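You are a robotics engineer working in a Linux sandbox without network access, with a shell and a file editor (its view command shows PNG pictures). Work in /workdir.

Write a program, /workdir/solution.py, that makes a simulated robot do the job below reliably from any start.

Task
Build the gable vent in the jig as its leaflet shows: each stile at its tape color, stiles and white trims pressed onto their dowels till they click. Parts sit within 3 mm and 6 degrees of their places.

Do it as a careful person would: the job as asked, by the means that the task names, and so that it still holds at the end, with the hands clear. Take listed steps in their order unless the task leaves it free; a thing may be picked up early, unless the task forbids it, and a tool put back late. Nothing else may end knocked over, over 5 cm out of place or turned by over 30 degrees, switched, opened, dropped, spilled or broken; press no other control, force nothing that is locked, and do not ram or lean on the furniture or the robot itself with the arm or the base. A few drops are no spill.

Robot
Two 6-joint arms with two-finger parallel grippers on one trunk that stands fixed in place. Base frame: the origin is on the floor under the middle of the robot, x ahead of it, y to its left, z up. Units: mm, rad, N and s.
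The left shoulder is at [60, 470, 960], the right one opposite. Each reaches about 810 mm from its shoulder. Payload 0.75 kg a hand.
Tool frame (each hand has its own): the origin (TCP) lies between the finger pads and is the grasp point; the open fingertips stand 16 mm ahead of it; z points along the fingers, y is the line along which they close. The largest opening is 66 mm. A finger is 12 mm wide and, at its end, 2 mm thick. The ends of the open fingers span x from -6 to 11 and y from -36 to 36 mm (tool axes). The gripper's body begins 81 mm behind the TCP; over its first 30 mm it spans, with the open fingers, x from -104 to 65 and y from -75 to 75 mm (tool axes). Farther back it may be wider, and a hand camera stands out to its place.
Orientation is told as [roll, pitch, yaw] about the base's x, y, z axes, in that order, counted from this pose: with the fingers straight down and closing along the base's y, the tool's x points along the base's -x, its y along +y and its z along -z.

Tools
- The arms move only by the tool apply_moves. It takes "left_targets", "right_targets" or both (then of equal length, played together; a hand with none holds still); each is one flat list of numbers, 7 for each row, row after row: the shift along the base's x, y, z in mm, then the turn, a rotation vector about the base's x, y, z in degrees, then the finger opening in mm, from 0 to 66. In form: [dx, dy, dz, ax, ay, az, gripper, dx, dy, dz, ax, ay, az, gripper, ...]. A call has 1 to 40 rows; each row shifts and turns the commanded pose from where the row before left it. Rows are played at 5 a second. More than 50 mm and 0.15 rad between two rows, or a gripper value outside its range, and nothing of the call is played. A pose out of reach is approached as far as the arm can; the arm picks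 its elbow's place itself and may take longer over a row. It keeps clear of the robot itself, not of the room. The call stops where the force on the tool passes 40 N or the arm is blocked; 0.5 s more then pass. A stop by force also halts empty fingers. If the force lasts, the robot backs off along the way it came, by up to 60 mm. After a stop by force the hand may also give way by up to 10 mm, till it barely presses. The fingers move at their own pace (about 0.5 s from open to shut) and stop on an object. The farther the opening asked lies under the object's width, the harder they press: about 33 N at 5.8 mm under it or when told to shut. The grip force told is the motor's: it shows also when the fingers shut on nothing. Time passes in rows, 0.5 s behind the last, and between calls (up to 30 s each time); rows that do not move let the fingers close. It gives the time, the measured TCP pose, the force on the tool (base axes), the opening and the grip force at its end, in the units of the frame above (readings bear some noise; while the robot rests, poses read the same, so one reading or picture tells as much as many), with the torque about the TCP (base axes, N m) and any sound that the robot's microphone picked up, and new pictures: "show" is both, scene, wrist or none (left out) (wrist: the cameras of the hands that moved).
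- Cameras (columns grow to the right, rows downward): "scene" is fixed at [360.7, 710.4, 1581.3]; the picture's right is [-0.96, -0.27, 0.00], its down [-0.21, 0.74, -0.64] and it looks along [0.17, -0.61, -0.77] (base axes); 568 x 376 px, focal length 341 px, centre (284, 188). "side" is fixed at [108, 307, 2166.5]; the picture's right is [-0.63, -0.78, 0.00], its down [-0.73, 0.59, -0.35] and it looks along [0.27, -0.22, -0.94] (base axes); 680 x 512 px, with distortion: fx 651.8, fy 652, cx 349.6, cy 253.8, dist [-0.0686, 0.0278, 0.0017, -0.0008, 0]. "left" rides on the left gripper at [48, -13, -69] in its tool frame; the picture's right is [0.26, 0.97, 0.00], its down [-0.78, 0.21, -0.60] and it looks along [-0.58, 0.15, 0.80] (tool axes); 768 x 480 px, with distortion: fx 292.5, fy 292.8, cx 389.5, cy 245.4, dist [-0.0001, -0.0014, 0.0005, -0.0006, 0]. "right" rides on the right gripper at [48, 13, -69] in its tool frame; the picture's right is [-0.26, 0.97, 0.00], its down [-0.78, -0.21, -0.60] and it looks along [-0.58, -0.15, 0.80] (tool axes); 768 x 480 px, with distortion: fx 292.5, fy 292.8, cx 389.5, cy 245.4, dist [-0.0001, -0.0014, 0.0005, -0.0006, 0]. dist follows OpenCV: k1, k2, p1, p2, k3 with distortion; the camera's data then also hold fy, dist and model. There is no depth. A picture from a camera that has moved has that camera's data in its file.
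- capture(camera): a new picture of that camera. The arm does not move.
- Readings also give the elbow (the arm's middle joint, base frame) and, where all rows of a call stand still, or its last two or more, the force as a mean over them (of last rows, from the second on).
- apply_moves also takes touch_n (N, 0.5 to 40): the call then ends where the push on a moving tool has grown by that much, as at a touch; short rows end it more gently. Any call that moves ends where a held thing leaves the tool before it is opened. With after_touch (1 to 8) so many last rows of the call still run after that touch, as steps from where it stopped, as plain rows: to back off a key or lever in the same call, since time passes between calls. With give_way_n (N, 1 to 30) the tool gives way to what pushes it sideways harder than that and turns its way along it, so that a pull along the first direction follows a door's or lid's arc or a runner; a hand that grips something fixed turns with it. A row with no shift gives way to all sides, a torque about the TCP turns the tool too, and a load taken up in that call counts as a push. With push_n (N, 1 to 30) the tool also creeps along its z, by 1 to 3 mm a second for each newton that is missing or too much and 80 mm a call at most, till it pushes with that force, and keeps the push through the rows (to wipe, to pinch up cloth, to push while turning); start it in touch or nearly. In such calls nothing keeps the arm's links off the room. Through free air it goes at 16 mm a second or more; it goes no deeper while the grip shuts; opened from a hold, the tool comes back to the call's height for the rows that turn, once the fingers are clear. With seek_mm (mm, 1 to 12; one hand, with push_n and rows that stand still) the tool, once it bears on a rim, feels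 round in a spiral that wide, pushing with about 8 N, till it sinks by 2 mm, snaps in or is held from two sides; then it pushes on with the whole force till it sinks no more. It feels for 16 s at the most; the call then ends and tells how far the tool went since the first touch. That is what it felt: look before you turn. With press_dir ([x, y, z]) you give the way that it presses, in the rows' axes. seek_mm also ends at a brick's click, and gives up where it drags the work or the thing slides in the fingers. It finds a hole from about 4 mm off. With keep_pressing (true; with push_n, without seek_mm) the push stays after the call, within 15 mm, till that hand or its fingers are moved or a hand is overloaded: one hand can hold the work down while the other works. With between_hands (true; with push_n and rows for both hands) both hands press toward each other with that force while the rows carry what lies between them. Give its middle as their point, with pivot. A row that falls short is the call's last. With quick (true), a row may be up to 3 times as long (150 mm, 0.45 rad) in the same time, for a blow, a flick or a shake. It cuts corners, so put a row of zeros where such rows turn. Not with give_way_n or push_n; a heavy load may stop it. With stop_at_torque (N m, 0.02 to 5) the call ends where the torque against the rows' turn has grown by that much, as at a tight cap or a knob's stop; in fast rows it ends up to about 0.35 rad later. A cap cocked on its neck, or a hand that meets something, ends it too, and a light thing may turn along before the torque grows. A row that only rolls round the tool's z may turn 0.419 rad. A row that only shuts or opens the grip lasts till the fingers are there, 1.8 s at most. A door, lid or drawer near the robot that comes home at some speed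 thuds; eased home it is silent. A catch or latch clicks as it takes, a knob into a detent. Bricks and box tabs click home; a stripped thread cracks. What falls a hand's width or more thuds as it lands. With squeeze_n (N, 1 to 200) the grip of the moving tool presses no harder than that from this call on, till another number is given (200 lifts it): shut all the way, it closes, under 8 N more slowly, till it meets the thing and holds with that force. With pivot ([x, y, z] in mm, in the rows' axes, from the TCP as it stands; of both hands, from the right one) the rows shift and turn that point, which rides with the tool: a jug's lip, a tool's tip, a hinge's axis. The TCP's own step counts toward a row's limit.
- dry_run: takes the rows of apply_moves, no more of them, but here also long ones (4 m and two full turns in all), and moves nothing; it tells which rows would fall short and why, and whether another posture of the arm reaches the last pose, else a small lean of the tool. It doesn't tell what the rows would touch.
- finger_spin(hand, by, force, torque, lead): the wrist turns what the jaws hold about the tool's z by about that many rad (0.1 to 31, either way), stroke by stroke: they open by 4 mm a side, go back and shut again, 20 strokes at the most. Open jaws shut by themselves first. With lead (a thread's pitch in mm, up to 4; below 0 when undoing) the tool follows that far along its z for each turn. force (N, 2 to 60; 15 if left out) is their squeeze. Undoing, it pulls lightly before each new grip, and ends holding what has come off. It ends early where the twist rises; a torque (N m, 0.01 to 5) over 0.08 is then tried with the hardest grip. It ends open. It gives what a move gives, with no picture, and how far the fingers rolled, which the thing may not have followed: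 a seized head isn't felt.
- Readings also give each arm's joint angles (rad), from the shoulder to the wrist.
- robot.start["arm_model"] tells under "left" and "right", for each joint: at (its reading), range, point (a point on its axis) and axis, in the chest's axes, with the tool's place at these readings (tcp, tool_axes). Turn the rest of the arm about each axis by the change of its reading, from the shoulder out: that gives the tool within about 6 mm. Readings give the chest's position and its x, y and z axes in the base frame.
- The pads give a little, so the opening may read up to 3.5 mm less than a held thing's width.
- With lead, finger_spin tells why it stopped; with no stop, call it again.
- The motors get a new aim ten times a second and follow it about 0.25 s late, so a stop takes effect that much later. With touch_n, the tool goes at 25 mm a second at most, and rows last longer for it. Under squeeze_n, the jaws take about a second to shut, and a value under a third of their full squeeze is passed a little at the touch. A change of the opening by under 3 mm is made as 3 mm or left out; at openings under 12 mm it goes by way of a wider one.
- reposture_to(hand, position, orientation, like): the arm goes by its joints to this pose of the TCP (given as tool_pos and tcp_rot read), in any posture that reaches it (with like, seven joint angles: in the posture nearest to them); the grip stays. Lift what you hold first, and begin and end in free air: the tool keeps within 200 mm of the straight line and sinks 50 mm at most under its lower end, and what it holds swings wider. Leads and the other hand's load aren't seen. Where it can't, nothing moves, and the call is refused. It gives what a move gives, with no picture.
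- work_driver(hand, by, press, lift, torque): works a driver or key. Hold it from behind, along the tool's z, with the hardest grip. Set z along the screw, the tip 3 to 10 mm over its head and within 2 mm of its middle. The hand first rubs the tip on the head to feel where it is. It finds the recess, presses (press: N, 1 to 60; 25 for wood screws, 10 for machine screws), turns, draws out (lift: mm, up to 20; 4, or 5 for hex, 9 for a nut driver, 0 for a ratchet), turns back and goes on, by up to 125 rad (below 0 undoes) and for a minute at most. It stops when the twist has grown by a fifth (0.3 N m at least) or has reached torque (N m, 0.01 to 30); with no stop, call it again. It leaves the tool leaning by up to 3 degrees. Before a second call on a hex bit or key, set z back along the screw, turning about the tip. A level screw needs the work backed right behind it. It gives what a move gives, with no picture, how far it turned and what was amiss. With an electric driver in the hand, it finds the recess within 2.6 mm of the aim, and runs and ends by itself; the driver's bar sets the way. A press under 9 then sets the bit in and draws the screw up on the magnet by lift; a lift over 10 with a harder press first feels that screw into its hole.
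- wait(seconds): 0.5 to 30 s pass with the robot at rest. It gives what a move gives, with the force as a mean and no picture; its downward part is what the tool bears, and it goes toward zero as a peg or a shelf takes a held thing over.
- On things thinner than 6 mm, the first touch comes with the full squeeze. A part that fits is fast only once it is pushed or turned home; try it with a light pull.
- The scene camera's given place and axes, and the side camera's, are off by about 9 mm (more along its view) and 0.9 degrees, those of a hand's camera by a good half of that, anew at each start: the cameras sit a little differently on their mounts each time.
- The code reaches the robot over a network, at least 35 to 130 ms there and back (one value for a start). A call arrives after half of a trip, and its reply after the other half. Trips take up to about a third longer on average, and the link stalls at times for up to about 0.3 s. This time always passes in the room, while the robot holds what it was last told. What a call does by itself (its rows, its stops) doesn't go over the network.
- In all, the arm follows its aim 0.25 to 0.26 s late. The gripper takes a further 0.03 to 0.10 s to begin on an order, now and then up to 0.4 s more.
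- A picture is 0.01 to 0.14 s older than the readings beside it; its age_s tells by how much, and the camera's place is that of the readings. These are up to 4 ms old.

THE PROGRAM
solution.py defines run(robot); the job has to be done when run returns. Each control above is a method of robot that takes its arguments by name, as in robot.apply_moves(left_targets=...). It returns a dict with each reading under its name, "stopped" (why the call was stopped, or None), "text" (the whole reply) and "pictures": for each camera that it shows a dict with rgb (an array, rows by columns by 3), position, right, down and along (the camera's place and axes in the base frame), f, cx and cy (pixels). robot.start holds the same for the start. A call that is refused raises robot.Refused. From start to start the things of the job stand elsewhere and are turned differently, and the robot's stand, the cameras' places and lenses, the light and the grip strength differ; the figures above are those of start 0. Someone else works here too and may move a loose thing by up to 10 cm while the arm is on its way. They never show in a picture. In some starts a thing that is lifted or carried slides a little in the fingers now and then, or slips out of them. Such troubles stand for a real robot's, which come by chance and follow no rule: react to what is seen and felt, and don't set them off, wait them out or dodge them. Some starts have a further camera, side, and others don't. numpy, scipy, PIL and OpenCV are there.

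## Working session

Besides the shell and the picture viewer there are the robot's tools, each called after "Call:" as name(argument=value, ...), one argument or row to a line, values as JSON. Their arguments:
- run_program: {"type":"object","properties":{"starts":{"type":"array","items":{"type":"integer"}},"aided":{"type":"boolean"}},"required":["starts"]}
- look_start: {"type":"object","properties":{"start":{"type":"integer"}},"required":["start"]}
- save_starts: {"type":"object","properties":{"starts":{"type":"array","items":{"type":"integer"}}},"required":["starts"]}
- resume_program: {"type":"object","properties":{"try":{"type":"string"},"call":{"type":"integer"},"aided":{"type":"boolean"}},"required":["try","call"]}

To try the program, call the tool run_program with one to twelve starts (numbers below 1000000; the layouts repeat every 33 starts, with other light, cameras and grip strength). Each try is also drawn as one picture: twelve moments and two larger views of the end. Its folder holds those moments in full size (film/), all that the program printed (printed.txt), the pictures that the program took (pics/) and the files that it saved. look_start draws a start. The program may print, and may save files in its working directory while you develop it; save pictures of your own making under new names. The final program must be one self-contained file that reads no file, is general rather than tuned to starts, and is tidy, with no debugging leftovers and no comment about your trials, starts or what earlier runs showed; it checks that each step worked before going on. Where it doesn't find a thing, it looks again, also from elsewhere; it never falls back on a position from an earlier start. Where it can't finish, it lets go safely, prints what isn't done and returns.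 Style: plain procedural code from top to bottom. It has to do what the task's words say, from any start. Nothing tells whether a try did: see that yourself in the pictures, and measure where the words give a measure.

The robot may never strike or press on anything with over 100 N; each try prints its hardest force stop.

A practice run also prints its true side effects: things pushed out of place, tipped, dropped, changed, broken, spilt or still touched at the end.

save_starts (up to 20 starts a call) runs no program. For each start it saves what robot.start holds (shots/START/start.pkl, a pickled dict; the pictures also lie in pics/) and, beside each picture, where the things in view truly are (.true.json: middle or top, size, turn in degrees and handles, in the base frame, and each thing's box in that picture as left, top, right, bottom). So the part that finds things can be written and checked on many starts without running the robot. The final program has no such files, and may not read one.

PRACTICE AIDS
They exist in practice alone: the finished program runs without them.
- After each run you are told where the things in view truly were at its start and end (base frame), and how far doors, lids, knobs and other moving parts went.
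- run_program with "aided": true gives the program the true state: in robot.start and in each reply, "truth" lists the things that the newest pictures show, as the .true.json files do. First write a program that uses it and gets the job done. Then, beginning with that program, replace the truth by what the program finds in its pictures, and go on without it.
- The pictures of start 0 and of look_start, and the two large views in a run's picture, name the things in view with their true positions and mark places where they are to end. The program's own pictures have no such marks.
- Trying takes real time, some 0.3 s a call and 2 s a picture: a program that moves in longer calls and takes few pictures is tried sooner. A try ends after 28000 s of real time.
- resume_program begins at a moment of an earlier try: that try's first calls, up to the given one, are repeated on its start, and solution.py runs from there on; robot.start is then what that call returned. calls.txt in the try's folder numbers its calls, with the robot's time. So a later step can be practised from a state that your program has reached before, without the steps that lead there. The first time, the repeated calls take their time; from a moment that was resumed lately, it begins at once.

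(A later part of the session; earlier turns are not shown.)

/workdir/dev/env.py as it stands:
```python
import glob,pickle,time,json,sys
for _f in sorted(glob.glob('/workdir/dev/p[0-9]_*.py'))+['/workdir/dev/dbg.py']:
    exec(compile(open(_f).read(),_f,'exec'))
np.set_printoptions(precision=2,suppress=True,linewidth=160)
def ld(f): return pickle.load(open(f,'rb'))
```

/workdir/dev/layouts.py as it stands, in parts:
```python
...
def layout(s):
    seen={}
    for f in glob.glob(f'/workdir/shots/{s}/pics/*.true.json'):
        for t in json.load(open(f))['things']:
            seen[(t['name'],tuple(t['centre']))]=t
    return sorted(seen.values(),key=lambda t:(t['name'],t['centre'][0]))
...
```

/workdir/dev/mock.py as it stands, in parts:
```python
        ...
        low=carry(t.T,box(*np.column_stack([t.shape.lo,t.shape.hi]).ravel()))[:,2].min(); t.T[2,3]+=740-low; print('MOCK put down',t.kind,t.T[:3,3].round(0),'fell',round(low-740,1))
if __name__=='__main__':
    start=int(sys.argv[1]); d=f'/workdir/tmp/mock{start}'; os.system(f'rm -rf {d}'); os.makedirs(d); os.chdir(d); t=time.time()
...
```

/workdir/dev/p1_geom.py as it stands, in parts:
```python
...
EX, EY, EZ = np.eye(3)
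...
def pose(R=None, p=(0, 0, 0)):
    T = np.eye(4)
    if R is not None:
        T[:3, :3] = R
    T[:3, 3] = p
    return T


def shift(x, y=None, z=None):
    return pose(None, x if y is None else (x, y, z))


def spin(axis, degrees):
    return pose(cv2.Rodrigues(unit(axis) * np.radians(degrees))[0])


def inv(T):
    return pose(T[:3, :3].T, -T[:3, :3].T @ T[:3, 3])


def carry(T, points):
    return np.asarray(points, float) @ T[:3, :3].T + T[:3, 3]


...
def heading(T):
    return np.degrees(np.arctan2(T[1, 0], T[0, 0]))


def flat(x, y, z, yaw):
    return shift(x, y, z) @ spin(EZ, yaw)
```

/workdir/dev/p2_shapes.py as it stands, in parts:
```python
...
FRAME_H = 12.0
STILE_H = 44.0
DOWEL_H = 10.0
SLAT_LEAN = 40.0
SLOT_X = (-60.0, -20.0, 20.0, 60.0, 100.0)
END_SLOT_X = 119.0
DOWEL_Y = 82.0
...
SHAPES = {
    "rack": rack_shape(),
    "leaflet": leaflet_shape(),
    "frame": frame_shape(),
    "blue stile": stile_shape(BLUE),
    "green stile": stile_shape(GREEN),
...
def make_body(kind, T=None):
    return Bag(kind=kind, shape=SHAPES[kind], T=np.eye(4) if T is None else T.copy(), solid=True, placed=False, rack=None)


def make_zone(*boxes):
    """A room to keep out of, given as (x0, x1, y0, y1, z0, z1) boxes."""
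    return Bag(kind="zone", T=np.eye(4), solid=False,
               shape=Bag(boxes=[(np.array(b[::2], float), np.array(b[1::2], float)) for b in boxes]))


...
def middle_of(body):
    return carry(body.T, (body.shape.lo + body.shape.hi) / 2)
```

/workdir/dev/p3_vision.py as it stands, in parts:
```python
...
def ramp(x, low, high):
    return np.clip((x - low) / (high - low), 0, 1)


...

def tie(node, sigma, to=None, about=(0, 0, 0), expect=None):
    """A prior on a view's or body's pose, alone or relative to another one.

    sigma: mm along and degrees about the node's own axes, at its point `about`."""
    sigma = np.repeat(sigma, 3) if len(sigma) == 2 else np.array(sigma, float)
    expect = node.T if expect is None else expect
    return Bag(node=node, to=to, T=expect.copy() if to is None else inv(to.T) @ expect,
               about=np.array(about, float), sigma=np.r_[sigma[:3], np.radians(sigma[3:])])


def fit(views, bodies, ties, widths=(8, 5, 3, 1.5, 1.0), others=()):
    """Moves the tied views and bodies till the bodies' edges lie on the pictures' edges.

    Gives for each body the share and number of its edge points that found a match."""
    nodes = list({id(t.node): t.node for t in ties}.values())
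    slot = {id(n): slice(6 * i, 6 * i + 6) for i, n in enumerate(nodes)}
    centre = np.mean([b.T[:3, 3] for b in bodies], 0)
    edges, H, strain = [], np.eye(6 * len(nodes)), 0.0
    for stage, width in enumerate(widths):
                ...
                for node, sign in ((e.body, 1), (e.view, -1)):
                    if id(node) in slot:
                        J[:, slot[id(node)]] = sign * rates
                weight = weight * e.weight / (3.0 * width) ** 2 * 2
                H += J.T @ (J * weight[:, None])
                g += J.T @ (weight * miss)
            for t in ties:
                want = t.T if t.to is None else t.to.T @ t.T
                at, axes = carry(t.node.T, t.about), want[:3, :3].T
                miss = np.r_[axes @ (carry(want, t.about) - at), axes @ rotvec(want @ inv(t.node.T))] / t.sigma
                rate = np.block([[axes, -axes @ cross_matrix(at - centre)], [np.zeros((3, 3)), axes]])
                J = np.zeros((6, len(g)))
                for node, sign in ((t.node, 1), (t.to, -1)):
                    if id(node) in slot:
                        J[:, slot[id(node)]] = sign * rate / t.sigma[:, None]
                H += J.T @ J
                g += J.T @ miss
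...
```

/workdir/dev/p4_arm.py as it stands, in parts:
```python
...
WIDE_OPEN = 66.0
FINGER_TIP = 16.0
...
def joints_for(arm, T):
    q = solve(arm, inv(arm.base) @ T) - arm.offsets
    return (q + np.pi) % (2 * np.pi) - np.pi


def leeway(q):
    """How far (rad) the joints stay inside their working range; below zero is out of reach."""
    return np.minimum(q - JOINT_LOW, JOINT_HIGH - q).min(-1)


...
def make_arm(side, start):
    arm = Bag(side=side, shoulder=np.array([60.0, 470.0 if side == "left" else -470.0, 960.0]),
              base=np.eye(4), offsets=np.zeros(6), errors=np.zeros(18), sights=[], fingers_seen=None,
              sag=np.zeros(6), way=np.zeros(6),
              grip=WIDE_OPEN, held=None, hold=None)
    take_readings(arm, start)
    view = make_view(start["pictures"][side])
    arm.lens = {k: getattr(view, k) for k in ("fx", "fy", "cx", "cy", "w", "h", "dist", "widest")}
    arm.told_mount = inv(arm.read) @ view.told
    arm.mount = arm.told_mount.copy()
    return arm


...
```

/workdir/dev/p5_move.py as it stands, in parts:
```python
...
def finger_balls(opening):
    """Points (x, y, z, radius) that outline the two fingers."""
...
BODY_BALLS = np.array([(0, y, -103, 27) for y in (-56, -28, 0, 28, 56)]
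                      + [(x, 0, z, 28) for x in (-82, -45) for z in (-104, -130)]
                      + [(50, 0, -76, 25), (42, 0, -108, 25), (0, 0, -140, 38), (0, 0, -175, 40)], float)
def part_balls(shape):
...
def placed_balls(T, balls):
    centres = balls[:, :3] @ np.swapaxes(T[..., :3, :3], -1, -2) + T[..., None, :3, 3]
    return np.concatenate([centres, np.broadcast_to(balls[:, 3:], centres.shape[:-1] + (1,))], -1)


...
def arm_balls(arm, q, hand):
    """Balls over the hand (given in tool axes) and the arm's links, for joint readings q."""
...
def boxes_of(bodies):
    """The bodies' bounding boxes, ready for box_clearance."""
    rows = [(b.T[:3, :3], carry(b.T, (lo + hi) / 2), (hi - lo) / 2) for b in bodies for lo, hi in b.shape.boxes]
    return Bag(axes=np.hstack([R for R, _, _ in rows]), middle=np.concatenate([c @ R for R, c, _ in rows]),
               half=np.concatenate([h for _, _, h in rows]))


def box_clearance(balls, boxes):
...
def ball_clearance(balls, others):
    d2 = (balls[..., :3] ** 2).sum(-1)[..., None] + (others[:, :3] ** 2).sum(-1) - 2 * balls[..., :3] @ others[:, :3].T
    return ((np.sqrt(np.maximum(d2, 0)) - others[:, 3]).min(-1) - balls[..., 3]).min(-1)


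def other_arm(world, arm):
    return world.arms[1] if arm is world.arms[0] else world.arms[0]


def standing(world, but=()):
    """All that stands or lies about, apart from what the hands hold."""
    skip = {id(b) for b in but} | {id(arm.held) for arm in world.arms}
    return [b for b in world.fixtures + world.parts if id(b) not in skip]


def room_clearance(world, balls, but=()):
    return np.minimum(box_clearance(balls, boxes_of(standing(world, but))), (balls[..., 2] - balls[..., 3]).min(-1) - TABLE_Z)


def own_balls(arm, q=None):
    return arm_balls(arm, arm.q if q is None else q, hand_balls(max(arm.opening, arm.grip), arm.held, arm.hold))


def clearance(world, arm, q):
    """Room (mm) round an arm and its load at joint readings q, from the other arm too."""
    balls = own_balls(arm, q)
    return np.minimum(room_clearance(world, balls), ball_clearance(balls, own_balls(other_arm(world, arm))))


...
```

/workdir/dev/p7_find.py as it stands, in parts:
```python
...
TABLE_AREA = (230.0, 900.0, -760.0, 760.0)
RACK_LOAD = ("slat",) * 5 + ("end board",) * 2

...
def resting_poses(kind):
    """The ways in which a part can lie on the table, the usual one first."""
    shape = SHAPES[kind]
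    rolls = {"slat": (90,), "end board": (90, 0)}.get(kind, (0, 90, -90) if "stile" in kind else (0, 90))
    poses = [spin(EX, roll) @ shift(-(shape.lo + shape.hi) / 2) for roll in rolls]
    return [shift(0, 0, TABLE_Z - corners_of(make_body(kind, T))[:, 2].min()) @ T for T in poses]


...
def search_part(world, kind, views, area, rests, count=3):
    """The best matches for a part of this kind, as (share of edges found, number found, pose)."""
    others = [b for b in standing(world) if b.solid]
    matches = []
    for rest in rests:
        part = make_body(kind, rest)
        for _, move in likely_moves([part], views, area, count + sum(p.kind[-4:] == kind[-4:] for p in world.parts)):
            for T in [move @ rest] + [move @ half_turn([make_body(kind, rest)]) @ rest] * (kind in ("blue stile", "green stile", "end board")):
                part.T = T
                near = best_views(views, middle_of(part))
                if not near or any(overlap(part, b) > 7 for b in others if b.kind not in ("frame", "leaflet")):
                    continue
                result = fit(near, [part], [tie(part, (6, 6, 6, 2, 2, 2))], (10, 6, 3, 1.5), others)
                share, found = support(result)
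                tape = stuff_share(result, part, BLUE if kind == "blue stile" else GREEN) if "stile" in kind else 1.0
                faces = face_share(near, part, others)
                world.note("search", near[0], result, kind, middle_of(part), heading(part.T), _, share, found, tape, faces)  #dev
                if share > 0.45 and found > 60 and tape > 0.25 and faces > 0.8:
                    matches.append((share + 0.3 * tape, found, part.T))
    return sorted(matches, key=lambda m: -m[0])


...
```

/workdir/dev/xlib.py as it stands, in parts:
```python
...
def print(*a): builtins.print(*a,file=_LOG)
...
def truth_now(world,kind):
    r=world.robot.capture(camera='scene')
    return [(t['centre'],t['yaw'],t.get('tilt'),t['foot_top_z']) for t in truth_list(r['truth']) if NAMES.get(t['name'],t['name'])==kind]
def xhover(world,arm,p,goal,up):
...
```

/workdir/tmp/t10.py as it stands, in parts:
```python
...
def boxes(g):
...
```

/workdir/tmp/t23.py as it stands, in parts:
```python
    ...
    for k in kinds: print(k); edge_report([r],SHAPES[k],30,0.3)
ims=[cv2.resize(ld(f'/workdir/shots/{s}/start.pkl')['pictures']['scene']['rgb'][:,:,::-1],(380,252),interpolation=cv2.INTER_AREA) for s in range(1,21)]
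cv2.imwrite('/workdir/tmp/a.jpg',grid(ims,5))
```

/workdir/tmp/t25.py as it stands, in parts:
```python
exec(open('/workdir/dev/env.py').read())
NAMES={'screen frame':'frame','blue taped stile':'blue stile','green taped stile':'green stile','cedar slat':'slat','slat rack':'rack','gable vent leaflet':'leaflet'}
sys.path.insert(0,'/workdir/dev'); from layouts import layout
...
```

View /workdir/tmp/a.jpg

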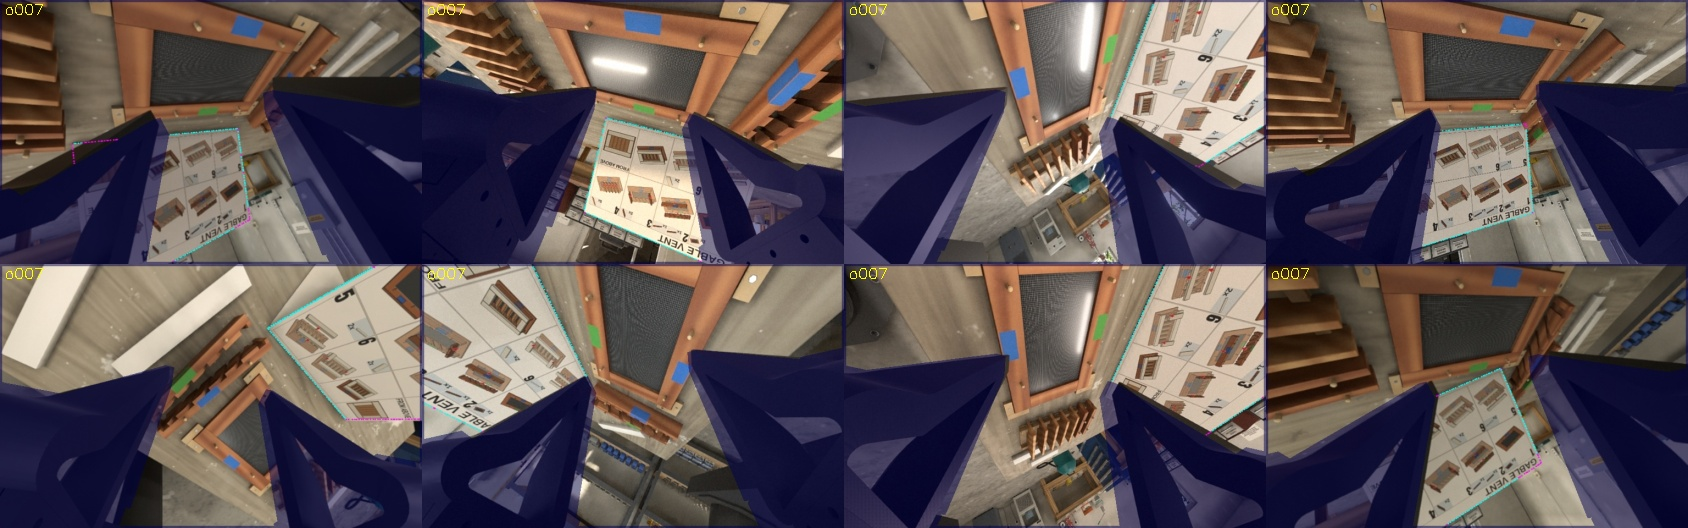

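```bash
cd /workdir
python3 - <<'E'
p='/workdir/dev/p3_vision.py'; s=open(p).read()
i=s.index("def tie("); j=s.index("def fit(")
s=s[:i]+'''def tie(node, sigma, to=None, about=(0, 0, 0), axes=np.eye(3)):
    """A prior that keeps a view or body where it is now, alone or relative to another one.

    sigma: mm along and degrees about the axes, at the point `about`; both are given in the node's frame."""
    sigma = np.repeat(sigma, 3) if len(sigma) == 2 else np.array(sigma, float)
    return Bag(node=node, to=to, T=node.T.copy() if to is None else inv(to.T) @ node.T, axes=axes,
               about=np.array(about, float), sigma=np.r_[sigma[:3], np.radians(sigma[3:])])


'''+s[j:]
s=s.replace("carry(t.node.T, t.about), want[:3, :3].T","carry(t.node.T, t.about), (want[:3, :3] @ t.axes).T")
open(p,'w').write(s)
p='/workdir/dev/p7_find.py'; s=open(p).read()
s=s.replace("share > 0.45 and found > 60 and tape > 0.25","share > 0.55 and found > 60 and tape > 0.4")
s=s.replace("sum(p.kind[-4:] == kind[-4:] for p in world.parts)","sum(p.shape.material == part.shape.material for p in world.parts) // 3")
open(p,'w').write(s)
p='/workdir/dev/p5_move.py'; s=open(p).read()
s=s.replace('''    balls = own_balls(arm, q)
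    return np.minimum(room_clearance(world, balls), ball_clearance(balls, own_balls(other_arm(world, arm))))''','''    balls, other = own_balls(arm, q), other_arm(world, arm)
    taken = own_balls(other, np.array([other.q] + other.claims)).reshape(-1, 4)
    return np.minimum(room_clearance(world, balls), ball_clearance(balls, taken))''')
open(p,'w').write(s)
p='/workdir/dev/p4_arm.py'; s=open(p).read()
s=s.replace("grip=WIDE_OPEN, held=None, hold=None)","grip=WIDE_OPEN, held=None, hold=None, claims=[])")
s=s.replace("              sag=np.zeros(6), way=np.zeros(6),\n              grip","              sag=np.zeros(6), way=np.zeros(6), grip")
open(p,'w').write(s)
E
cat > dev/p8_plan.py <<'E'


# ---------------------------------------------------------------- where the parts go

def make_seat(kind, T, depth, clicks=False):
    """A place in the frame's axes. The part goes in along its own z, and is guided over the last `depth` mm."""
    return Bag(kind=kind, T=T, depth=depth, clicks=clicks, part=None)


def leaflet_steps():
    """The seats, step by step; within a step the ones that others would hinder come first."""
    top, across = FRAME_H + STILE_H, spin(EZ, 90)
    slot = shift(0, 0, FRAME_H) @ spin(EY, -SLAT_LEAN) @ shift(0, 0, 4 * np.tan(np.radians(SLAT_LEAN))) @ across
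    return [
        [make_seat(kind, shift(0, y, FRAME_H), 14.0, True) for kind, y in (("green stile", 79), ("blue stile", -79))],
        [make_seat("end board", shift(x, 0, FRAME_H) @ across, STILE_H) for x in (END_SLOT_X, -END_SLOT_X)],
        [make_seat("slat", shift(x, 0, 0) @ slot, 57.5) for x in SLOT_X[::-1]],
        [make_seat("long trim", shift(0, y, top), DOWEL_H, True) for y in (DOWEL_Y, -DOWEL_Y)],
        [make_seat("short trim", shift(x, 0, top) @ across, DOWEL_H, True) for x in (END_SLOT_X, -END_SLOT_X)]]


def twins(kind):
    """Turns after which a part looks and fits the same."""
    middle = (SHAPES[kind].lo + SHAPES[kind].hi) / 2
    axes = [] if "stile" in kind else [EX, EY, EZ] if kind == "slat" else [EZ]
    return [np.eye(4)] + [shift(middle) @ spin(axis, 180) @ shift(-middle) for axis in axes]


# ---------------------------------------------------------------- ways to hold a part

def grasp_at(tip, approach, closing, width, cost):
    """The grasp with the fingertips at a point, and the same with the hand turned round."""
    return [(pose(np.column_stack([np.cross(y, approach), y, approach]), tip - FINGER_TIP * approach), width, cost)
            for y in (closing, -closing)]


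def face_grasps(shape, closing, angles, step):
    """Grasps on two opposite faces; `closing` is the part's axis between them."""
    size, middle, up = shape.hi - shape.lo, (shape.lo + shape.hi) / 2, 3 - closing
    weight = 4.5e-6 * size.prod()
    rows = []
    for angle in np.radians(angles):
        approach = np.sin(angle) * EX - np.cos(angle) * np.eye(3)[up]
        for depth in (28.0, 17.0) if size[up] > 40 and np.cos(angle) > 0.5 and closing == 1 else (min(28.0, size[up] - 4),):
            rise = -np.cos(angle) * (depth - size[up] / 2)
            length = min(30.0, (size[up] / 2 - rise * np.sign(np.cos(angle))) / max(abs(np.cos(angle)), 0.01))
            for x in np.arange(-6, 7) * step:
                tip = middle + (x + 0.5 * length * approach[0]) * EX + rise * np.eye(3)[up]
                strain = weight * abs(x) / (5.5 * length + 44)
                if max(abs(tip[0]), abs(x) + 0.5 * length * abs(approach[0])) < size[0] / 2 - 7 and strain < 0.9:
                    cost = 8 * strain ** 2 + abs(x) / 80 + (30 - length) / 20
                    rows += grasp_at(tip, approach, np.eye(3)[closing], size[closing], cost)
    return rows


def dowel_grasps(shape):
    """Grasps on a dowel, which leave the hand free to lean any way."""
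    rows = []
    for lo, hi in shape.boxes[1:]:
        for bearing in np.radians(np.arange(0, 360, 15)):
            for lean in np.radians([35, 50, 62]):
                level = np.array([np.cos(bearing), np.sin(bearing), 0])
                approach = np.sin(lean) * level - np.cos(lean) * EZ
                tip = np.r_[(lo + hi)[:2] / 2, lo[2] + 1.5 + 5 * np.sin(lean)] + 4 * level
                strain = 4.5e-6 * (shape.hi - shape.lo).prod() * abs(tip[0]) * (abs(level[0]) / 60 + 1 / 260)
                if strain < 0.9:
                    rows += grasp_at(tip, approach, np.cross(EZ, level), 6.0, 4 + 8 * strain ** 2)
    return rows


def make_grasps(kind):
    shape = SHAPES[kind]
    step = 20.0 if shape.hi[0] > 100 else 18.0
    rows = face_grasps(shape, 1, list(range(-70, 71, 10)) + [90, -90, 120, -120, 150, -150, 180], step)
    rows += [(T, width, cost + 1) for T, width, cost in face_grasps(shape, 2, range(0, 360, 30), 2 * step)]
    rows += dowel_grasps(shape)
    T, width, cost = (np.array(column) for column in zip(*rows))
    keep = box_clearance(placed_balls(T, BODY_BALLS), boxes_of([make_body(kind)])) > 6
    return Bag(T=T[keep], width=width[keep], cost=np.tile(cost[keep], (2, 1)), passes=None)


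def grasps_of(world, kind):
    if kind not in world.grasps:
        world.grasps[kind] = make_grasps(kind)
    return world.grasps[kind]


# ---------------------------------------------------------------- planning the way from hand to hand

FINGER_GAP = 4.0
BACK_OFF = 45.0


def posture_cost(q):
    room = leeway(q)
    return np.where(room > 0, 2.5 * ramp(-room, -0.22, 0) ** 2 + ramp(np.abs(q[..., 3]), 1.2, 2.9), np.inf)


def reach_cost(arm, tools, *others):
    """Joint readings and cost for tool poses from which the tool also has to glide to the other poses."""
    q = joints_for(arm, tools)
    cost = posture_cost(q)
    for other in others:
        beside = joints_for(arm, other)
        cost = np.where(np.abs(beside - q).max(-1) < 0.7, np.maximum(cost, posture_cost(beside)), np.inf)
    return q, cost


def hand_room(world, arm, q, openings, but):
    """Room round the empty hand and its arm; the hand's body counts as a little larger than it is."""
    room = np.zeros(len(q))
    for opening in np.unique(openings):
        hand = np.vstack([finger_balls(opening), BODY_BALLS + (0, 0, 0, 5)])
        for rows in np.array_split(np.flatnonzero(openings == opening), len(q) // 1500 + 1):
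            room[rows] = room_clearance(world, arm_balls(arm, q[rows], hand), but) if len(rows) else 0
    return room


def resting_costs(world, arm, part, poses):
    """Cost of each grasp for taking the part up from, or setting it down at, each of these poses."""
    grasps = grasps_of(world, part.kind)
    tools = np.array(poses)[:, None] @ grasps.T
    q, cost = reach_cost(arm, tools, shift(0, 0, 40) @ tools, tools @ shift(0, 0, -BACK_OFF))
    ok = np.isfinite(cost) & (tools[..., 2, 2] < -0.2) & (np.abs(tools[..., 2, 1]) < 0.6)
    openings = np.broadcast_to(np.minimum(grasps.width + 2 * FINGER_GAP, WIDE_OPEN), ok.shape)[ok]
    room = np.full(ok.shape, -1.0)
    room[ok] = hand_room(world, arm, q[ok], openings, [part])
    return np.where(room > 0.3, cost + 1.5 * ramp(-room, -2.2, 0), np.inf)


def seating_costs(world, arm, part, seat):
    """For each grasp: the cost of seating the part, the twin to use and the height at which to let go."""
    grasps, place = grasps_of(world, part.kind), world.frame.T @ seat.T
    best = Bag(cost=np.full(len(grasps.T), np.inf), twin=np.zeros(len(grasps.T), int), height=np.zeros(len(grasps.T)))
    for k, twin in enumerate(twins(part.kind)):
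        for height in (1.0,) if seat.clicks else np.arange(2, seat.depth - 18, 6):
            tools = place @ shift(0, 0, height) @ twin @ grasps.T
            q, cost = reach_cost(arm, tools, place @ shift(0, 0, seat.depth + 10) @ twin @ grasps.T, tools @ shift(0, 0, -BACK_OFF))
            cost += 2.5 * height / seat.depth
            rows = np.flatnonzero((cost < best.cost) & (tools[:, :3, 2] @ place[:3, 2] < -0.2))
            rows = rows[hand_room(world, arm, q[rows], grasps.width[rows] + 6, [part]) > 1.0]
            best.cost[rows], best.twin[rows], best.height[rows] = cost[rows], k, height
    return best


def rough_hand(opening):
    fingers = [(0, side * (opening / 2 + 0.18 * (FINGER_TIP - z)), z, 6 + 0.24 * (FINGER_TIP - z))
               for side in (-1, 1) for z in (10, -4, -22, -46)]
    return np.vstack([fingers, BODY_BALLS[[0, 2, 4, 5, 7, 9, 10, 12]] + (0, 0, 0, 8)])


def find_passes(world, kind):
    """Which left grasp can take over from which right one, and at which poses of the part."""
    grasps, count = grasps_of(world, kind), 700
    x = world.frame.T[0, 3]
    poses = np.tile(np.eye(4), (count, 1, 1))
    poses[:, :3, :3] = Rotation.from_quat(world.dice.normal(size=(count, 4))).as_matrix()
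    poses[:, :3, 3] = world.dice.uniform((x - 90, -120, 880), (x + 20, 120, 990), (count, 3))
    poses = poses @ shift(-(SHAPES[kind].lo + SHAPES[kind].hi) / 2)
    poses = poses[placed_balls(poses, part_balls(SHAPES[kind]))[..., 2].min(1) > 850]
    tools = poses[:, None] @ grasps.T
    fits = [(leeway(joints_for(arm, tools)) > 0.12) & (carry_tools(tools, -120)[..., 2] > 890) for arm in world.arms]
    ways = fits[0].T.astype(np.float32) @ fits[1].astype(np.float32)
    hands = np.array([placed_balls(T, rough_hand(min(w + 20, WIDE_OPEN))) for T, w in zip(grasps.T, grasps.width)], np.float32)
    hands[..., :3] -= hands[..., :3].mean((0, 1))
    room = np.full(ways.shape, -1.0)
    for i in range(len(hands)):
        room[i, ways[i] > 1] = ball_clearance(hands[ways[i] > 1], hands[i]) if (ways[i] > 1).any() else []
    return Bag(poses=poses, fits=fits, cost=np.where(room > 6, 3 + 3 / np.maximum(ways, 1) + ramp(-room, -16, -6), np.inf))


def carry_tools(tools, z):
    return tools[..., :3, 3] + z * tools[..., :3, 2]


def free_places(world, part):
    """Poses in which the part could be set down on the table, clear of everything."""
    x, balls = world.frame.T[0, 3], part_balls(part.shape)
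    poses = np.array([flat(x + dx, y, 0, yaw) @ rest for rest in resting_poses(part.kind)[:1]
                      for dx in (-80, -20, 40) for y in range(-540, 541, 60) for yaw in range(0, 360, 30)])
    spots = placed_balls(poses, balls)
    good = (box_clearance(spots, boxes_of(standing(world, [part]))) > 22) & (spots[..., 0].min(1) > x - 125)
    return world.dice.permutation(poses[good])[:260]


def plan_ways(world, part, seat, by_table):
    """For each arm and grasp: what it costs to get the part seated from there, and the next move."""
    grasps = grasps_of(world, part.kind)
    if grasps.passes is None:
        grasps.passes = find_passes(world, part.kind)
    seating = [seating_costs(world, arm, part, seat) for arm in world.arms]
    ways = Bag(seating=seating, cost=np.array([s.cost for s in seating]) + 2 * grasps.cost)
    ways.move, ways.choice = np.full(ways.cost.shape, "seat", object), np.zeros(ways.cost.shape, int)

    def offer(a, move, costs):
        total = costs.min(1) + grasps.cost[a]
        better = total < ways.cost[a]
        ways.cost[a, better], ways.move[a, better], ways.choice[a, better] = total[better], move, costs.argmin(1)[better]

    ways.places = free_places(world, part) if by_table else []
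    resting = [resting_costs(world, arm, part, ways.places) for arm in world.arms] if len(ways.places) else None
    for _ in range(3):
        offer(0, "pass", grasps.passes.cost + ways.cost[1])
        offer(1, "pass", grasps.passes.cost.T + ways.cost[0])
        if resting is not None:
            onward = np.min([(resting[a] + ways.cost[a]).min(1) for a in (0, 1)], 0)
            for a in (0, 1):
                offer(a, "set down", resting[a].T + onward + 4)
    return ways


def skewed_poses(part):
    """The part's pose and, with their costs, poses into which closing fingers would turn it on the table."""
    skews = (0,) if part.rack is not None or "stile" in part.kind else (0, -14, 14, -27, 27)
    centre = middle_of(part)
    return [shift(centre) @ spin(EZ, skew) @ shift(-centre) @ part.T for skew in skews], np.abs(skews) / 4.0


def plan_pick(world, parts, ways):
    """The cheapest way to take up one of the parts."""
    best = Bag(cost=np.inf)
    for part in parts:
        poses, extra = skewed_poses(part)
        for a, arm in enumerate(world.arms):
            costs = resting_costs(world, arm, part, poses) + ways.cost[a] + extra[:, None]
            k, g = np.unravel_index(np.argmin(costs), costs.shape)
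            if costs[k, g] < best.cost:
                best = Bag(cost=costs[k, g], part=part, arm=arm, grasp=g, skew=heading(poses[k] @ inv(part.T)))
    return best
E
cat > tmp/t26.py <<'E'
exec(open('/workdir/dev/env.py').read())
NAMES={'screen frame':'frame','blue taped stile':'blue stile','green taped stile':'green stile','cedar slat':'slat','slat rack':'rack','gable vent leaflet':'leaflet'}
sys.path.insert(0,'/workdir/dev'); from layouts import layout
def true_world(s):
    d=ld(f'/workdir/shots/{s}/start.pkl'); W=Bag(arms=[make_arm(h,d) for h in('left','right')],dice=np.random.default_rng(0),grasps={},parts=[])
    W.fixtures=[make_zone((-400,180,-620,620,500,875),*[(-10,130,y-70,y+70,800,1010) for y in(-470,470)])]
    L=layout(s) if s!=30 else ld('/workdir/runs/017_start63/surveyed.pkl').truth
    for t in L:
        k=NAMES.get(t['name'],t['name']); b=make_body(k,flat(*t['centre'][:2],t['foot_top_z'][0],t['yaw'])@shift(0,-96.5*(k=='leaflet'),0))
        (W.fixtures if k in('frame','rack','leaflet') else W.parts).append(b)
        if k=='frame': W.frame=b
        if k in('slat','end board'): b.rack=True
    return W
def gtxt(G,g):
    T=G.T[g]; tip=carry(T,(0,0,8)); return f"w{G.width[g]:.0f}x{tip[0]:.0f}a{np.degrees(np.arctan2(T[0,2],-T[2,2])):.0f}"
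if __name__=='__main__':
  for s in map(int,sys.argv[2:]):
    W=true_world(s); t=time.time(); out=[]
    for step in leaflet_steps():
        for seat in step:
            P=[p for p in W.parts if p.kind==seat.kind and not p.placed]
            for tab in (False,True):
                ways=plan_ways(W,P[0],seat,tab); pk=plan_pick(W,P,ways)
                if pk.cost<12: break
            G=W.grasps[seat.kind]; p=P[0]
            if np.isfinite(pk.cost):
                p=pk.part; a=W.arms.index(pk.arm); g=pk.grasp; txt='LR'[a]+gtxt(G,g)+(f's{pk.skew:.0f}' if abs(pk.skew)>1 else ''); short='LR'[a]+'d'*int(G.width[g]==6)+'s'*int(abs(pk.skew)>1)
                while ways.move[a,g]!='seat':
                    if ways.move[a,g]=='pass': a,g=1-a,ways.choice[a,g]; txt+='>'; short+='>'
                    else:
                        p.T=ways.places[ways.choice[a,g]]; p.rack=None; k=plan_pick(W,[p],ways); a,g=W.arms.index(k.arm),k.grasp; txt+='_'; short+='_'
                    txt+='LR'[a]+gtxt(G,g); short+='LR'[a]+'d'*int(G.width[g]==6)
                txt+=f'h{ways.seating[a].height[g]:.0f}'
            else: txt=short='NOSEAT' if not np.isfinite(ways.cost).any() else 'NOPICK'
            out.append(f'{seat.kind[:2]} {pk.cost:.0f} {txt}' if sys.argv[1]=='v' else f'{short}{pk.cost:.0f}' if pk.cost>=8 else '.')
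            p.T=W.frame.T@seat.T; p.placed=True
    print(s,W.frame.T[:2,3],round(time.time()-t),'s',*out,sep=' | ' if sys.argv[1]=='v' else ' ')
  if sys.argv[1]=='v': print({k:len(g.T) for k,g in W.grasps.items()})
E
python3 tmp/t26.py v 7 3
```

```text
7 | [430.  30.] | 6 | s | gr 2 Lw22x-19a10h1 | bl 0 Lw22x2a20h1 | en 1 Rw12x-2a-40h2 | en 4 Rw12x49a-50>Lw12x3a30h2 | sl 4 Rw8x31a-50h26 | sl 5 Rw8x-3a-30>Lw8x-54a180h14 | sl 5 Rw8x-14a30>Lw8x18a180h14 | sl 4 Rw8x-34a20>Lw8x0a180h2 | sl 5 Rw8x-40a-30>Lw8x0a180h38 | lo 4 Lw40x20a-10h1 | lo 2 Lw40x-0a20h1 | sh 2 Rw40x-0a30h1 | sh 8 Rw40x-36a20>Lw40x35a-50h1
3 | [530.  80.] | 6 | s | gr 7 Lw22x-38a40h1 | bl 1 Lw22x-18a20h1 | en 2 Rw12x-2a-20h2 | en 5 Rw12x52a-40>Lw12x4a40h2 | sl 5 Rw8x32a-30>Lw8x0a180h8 | sl 4 Rw8x32a-30>Lw8x0a180h2 | sl 4 Rw8x31a-50>Lw8x0a180h8 | sl 4 Rw8x31a-50>Lw8x0a180h2 | sl 6 Rw8x31a-50>Lw8x0a180h38 | lo 6 Lw40x-40a40h1 | lo 2 Lw40x0a-20h1 | sh 7 Rw40x0a40>Lw40x35a-50h1 | sh 7 Rw40x-36a30>Lw40x17a-50h1
{'green stile': 602, 'blue stile': 602, 'end board': 654, 'slat': 380, 'long trim': 412, 'short trim': 236}
```

```bash
cd /workdir; export OMP_NUM_THREADS=1 OPENBLAS_NUM_THREADS=1; (python3 tmp/t26.py s $(seq 0 2 32) > tmp/p0.txt & python3 tmp/t26.py s $(seq 1 2 32) > tmp/p1.txt; wait); cat tmp/p0.txt tmp/p1.txt | sort -k2,3
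```

```text
11 [430.  30.] 6 s . . . . . . . . . . . . .
15 [430.  30.] 6 s . . . . . . . . . . . . .
23 [430.  30.] 6 s . . . . . . . . . . . . .
24 [430.  30.] 6 s . . . . . . . . . . . . .
7 [430.  30.] 7 s . . . . . . . . . . . . .
21 [430.  80.] 7 s . . . . . . . . . . . . .
1 [430. -20.] 6 s . . . . . . . . . . . . .
17 [430. -20.] 6 s . . . . . . . . . . . . .
16 [480.  30.] 6 s . . . . . . . . . . . . .
2 [480.  30.] 6 s . . . . . . . . . . . . .
20 [480.  30.] 6 s . . . . . . . . . . . . .
10 [480.  80.] 6 s L>R>L8 . . . . . . . . . . . .
12 [480.  80.] 6 s . . . . . . . . . . . . .
19 [480.  80.] 6 s . . . . . . . . . . . . R>L8
31 [480.  80.] 6 s . . . . . . . . . . . . .
6 [480.  80.] 6 s . . . . . . . . . . . . .
14 [480. -70.] 6 s . . . . . . . . . . . . .
22 [480. -70.] 6 s . . . . . . . . . . . . .
8 [480. 130.] 6 s . . . . . . . . . . . . .
13 [530.  30.] 7 s L16 . . . . . . . . L13 . . .
29 [530.  30.] 7 s L13 . . . . . . . . L13 . . NOPICKinf
32 [530.  30.] 6 s L_L15 L>R>L9 . . . . . . . L13 . . .
27 [530.  80.] 6 s . . . . . . . . . . . . .
28 [530.  80.] 6 s . . . . . . . . . Ls10 . . .
3 [530.  80.] 6 s . . . . . . . . . . . . .
4 [530.  80.] 6 s . . . . . . . . . L8 . . .
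18 [530. -20.] 7 s L>R16 . . . . . . . . L>R14 . . Rs>L11
26 [580.  30.] 6 s Ld19 . Rd8 Rd>L9 . . . . . NOSEATinf . . .
30 [580.  30.] 6 s Ld19 . Rd8 Rd>L9 . . . . . NOSEATinf . . R>L9
5 [580.  30.] 7 s Ld19 . Rd8 Rd>L9 . . . . . NOSEATinf . . R>L8
25 [580.  80.] 6 s Ld10 . . . . . . . . NOSEATinf . . .
0 [580. -20.] 7 s L>Rd15 . . . . . . . . NOSEATinf . . R>L_L16
9 [580. -20.] 8 s L_L>Rd21 . . Rd>L9 . . . . . NOSEATinf . . R>L_L15
```

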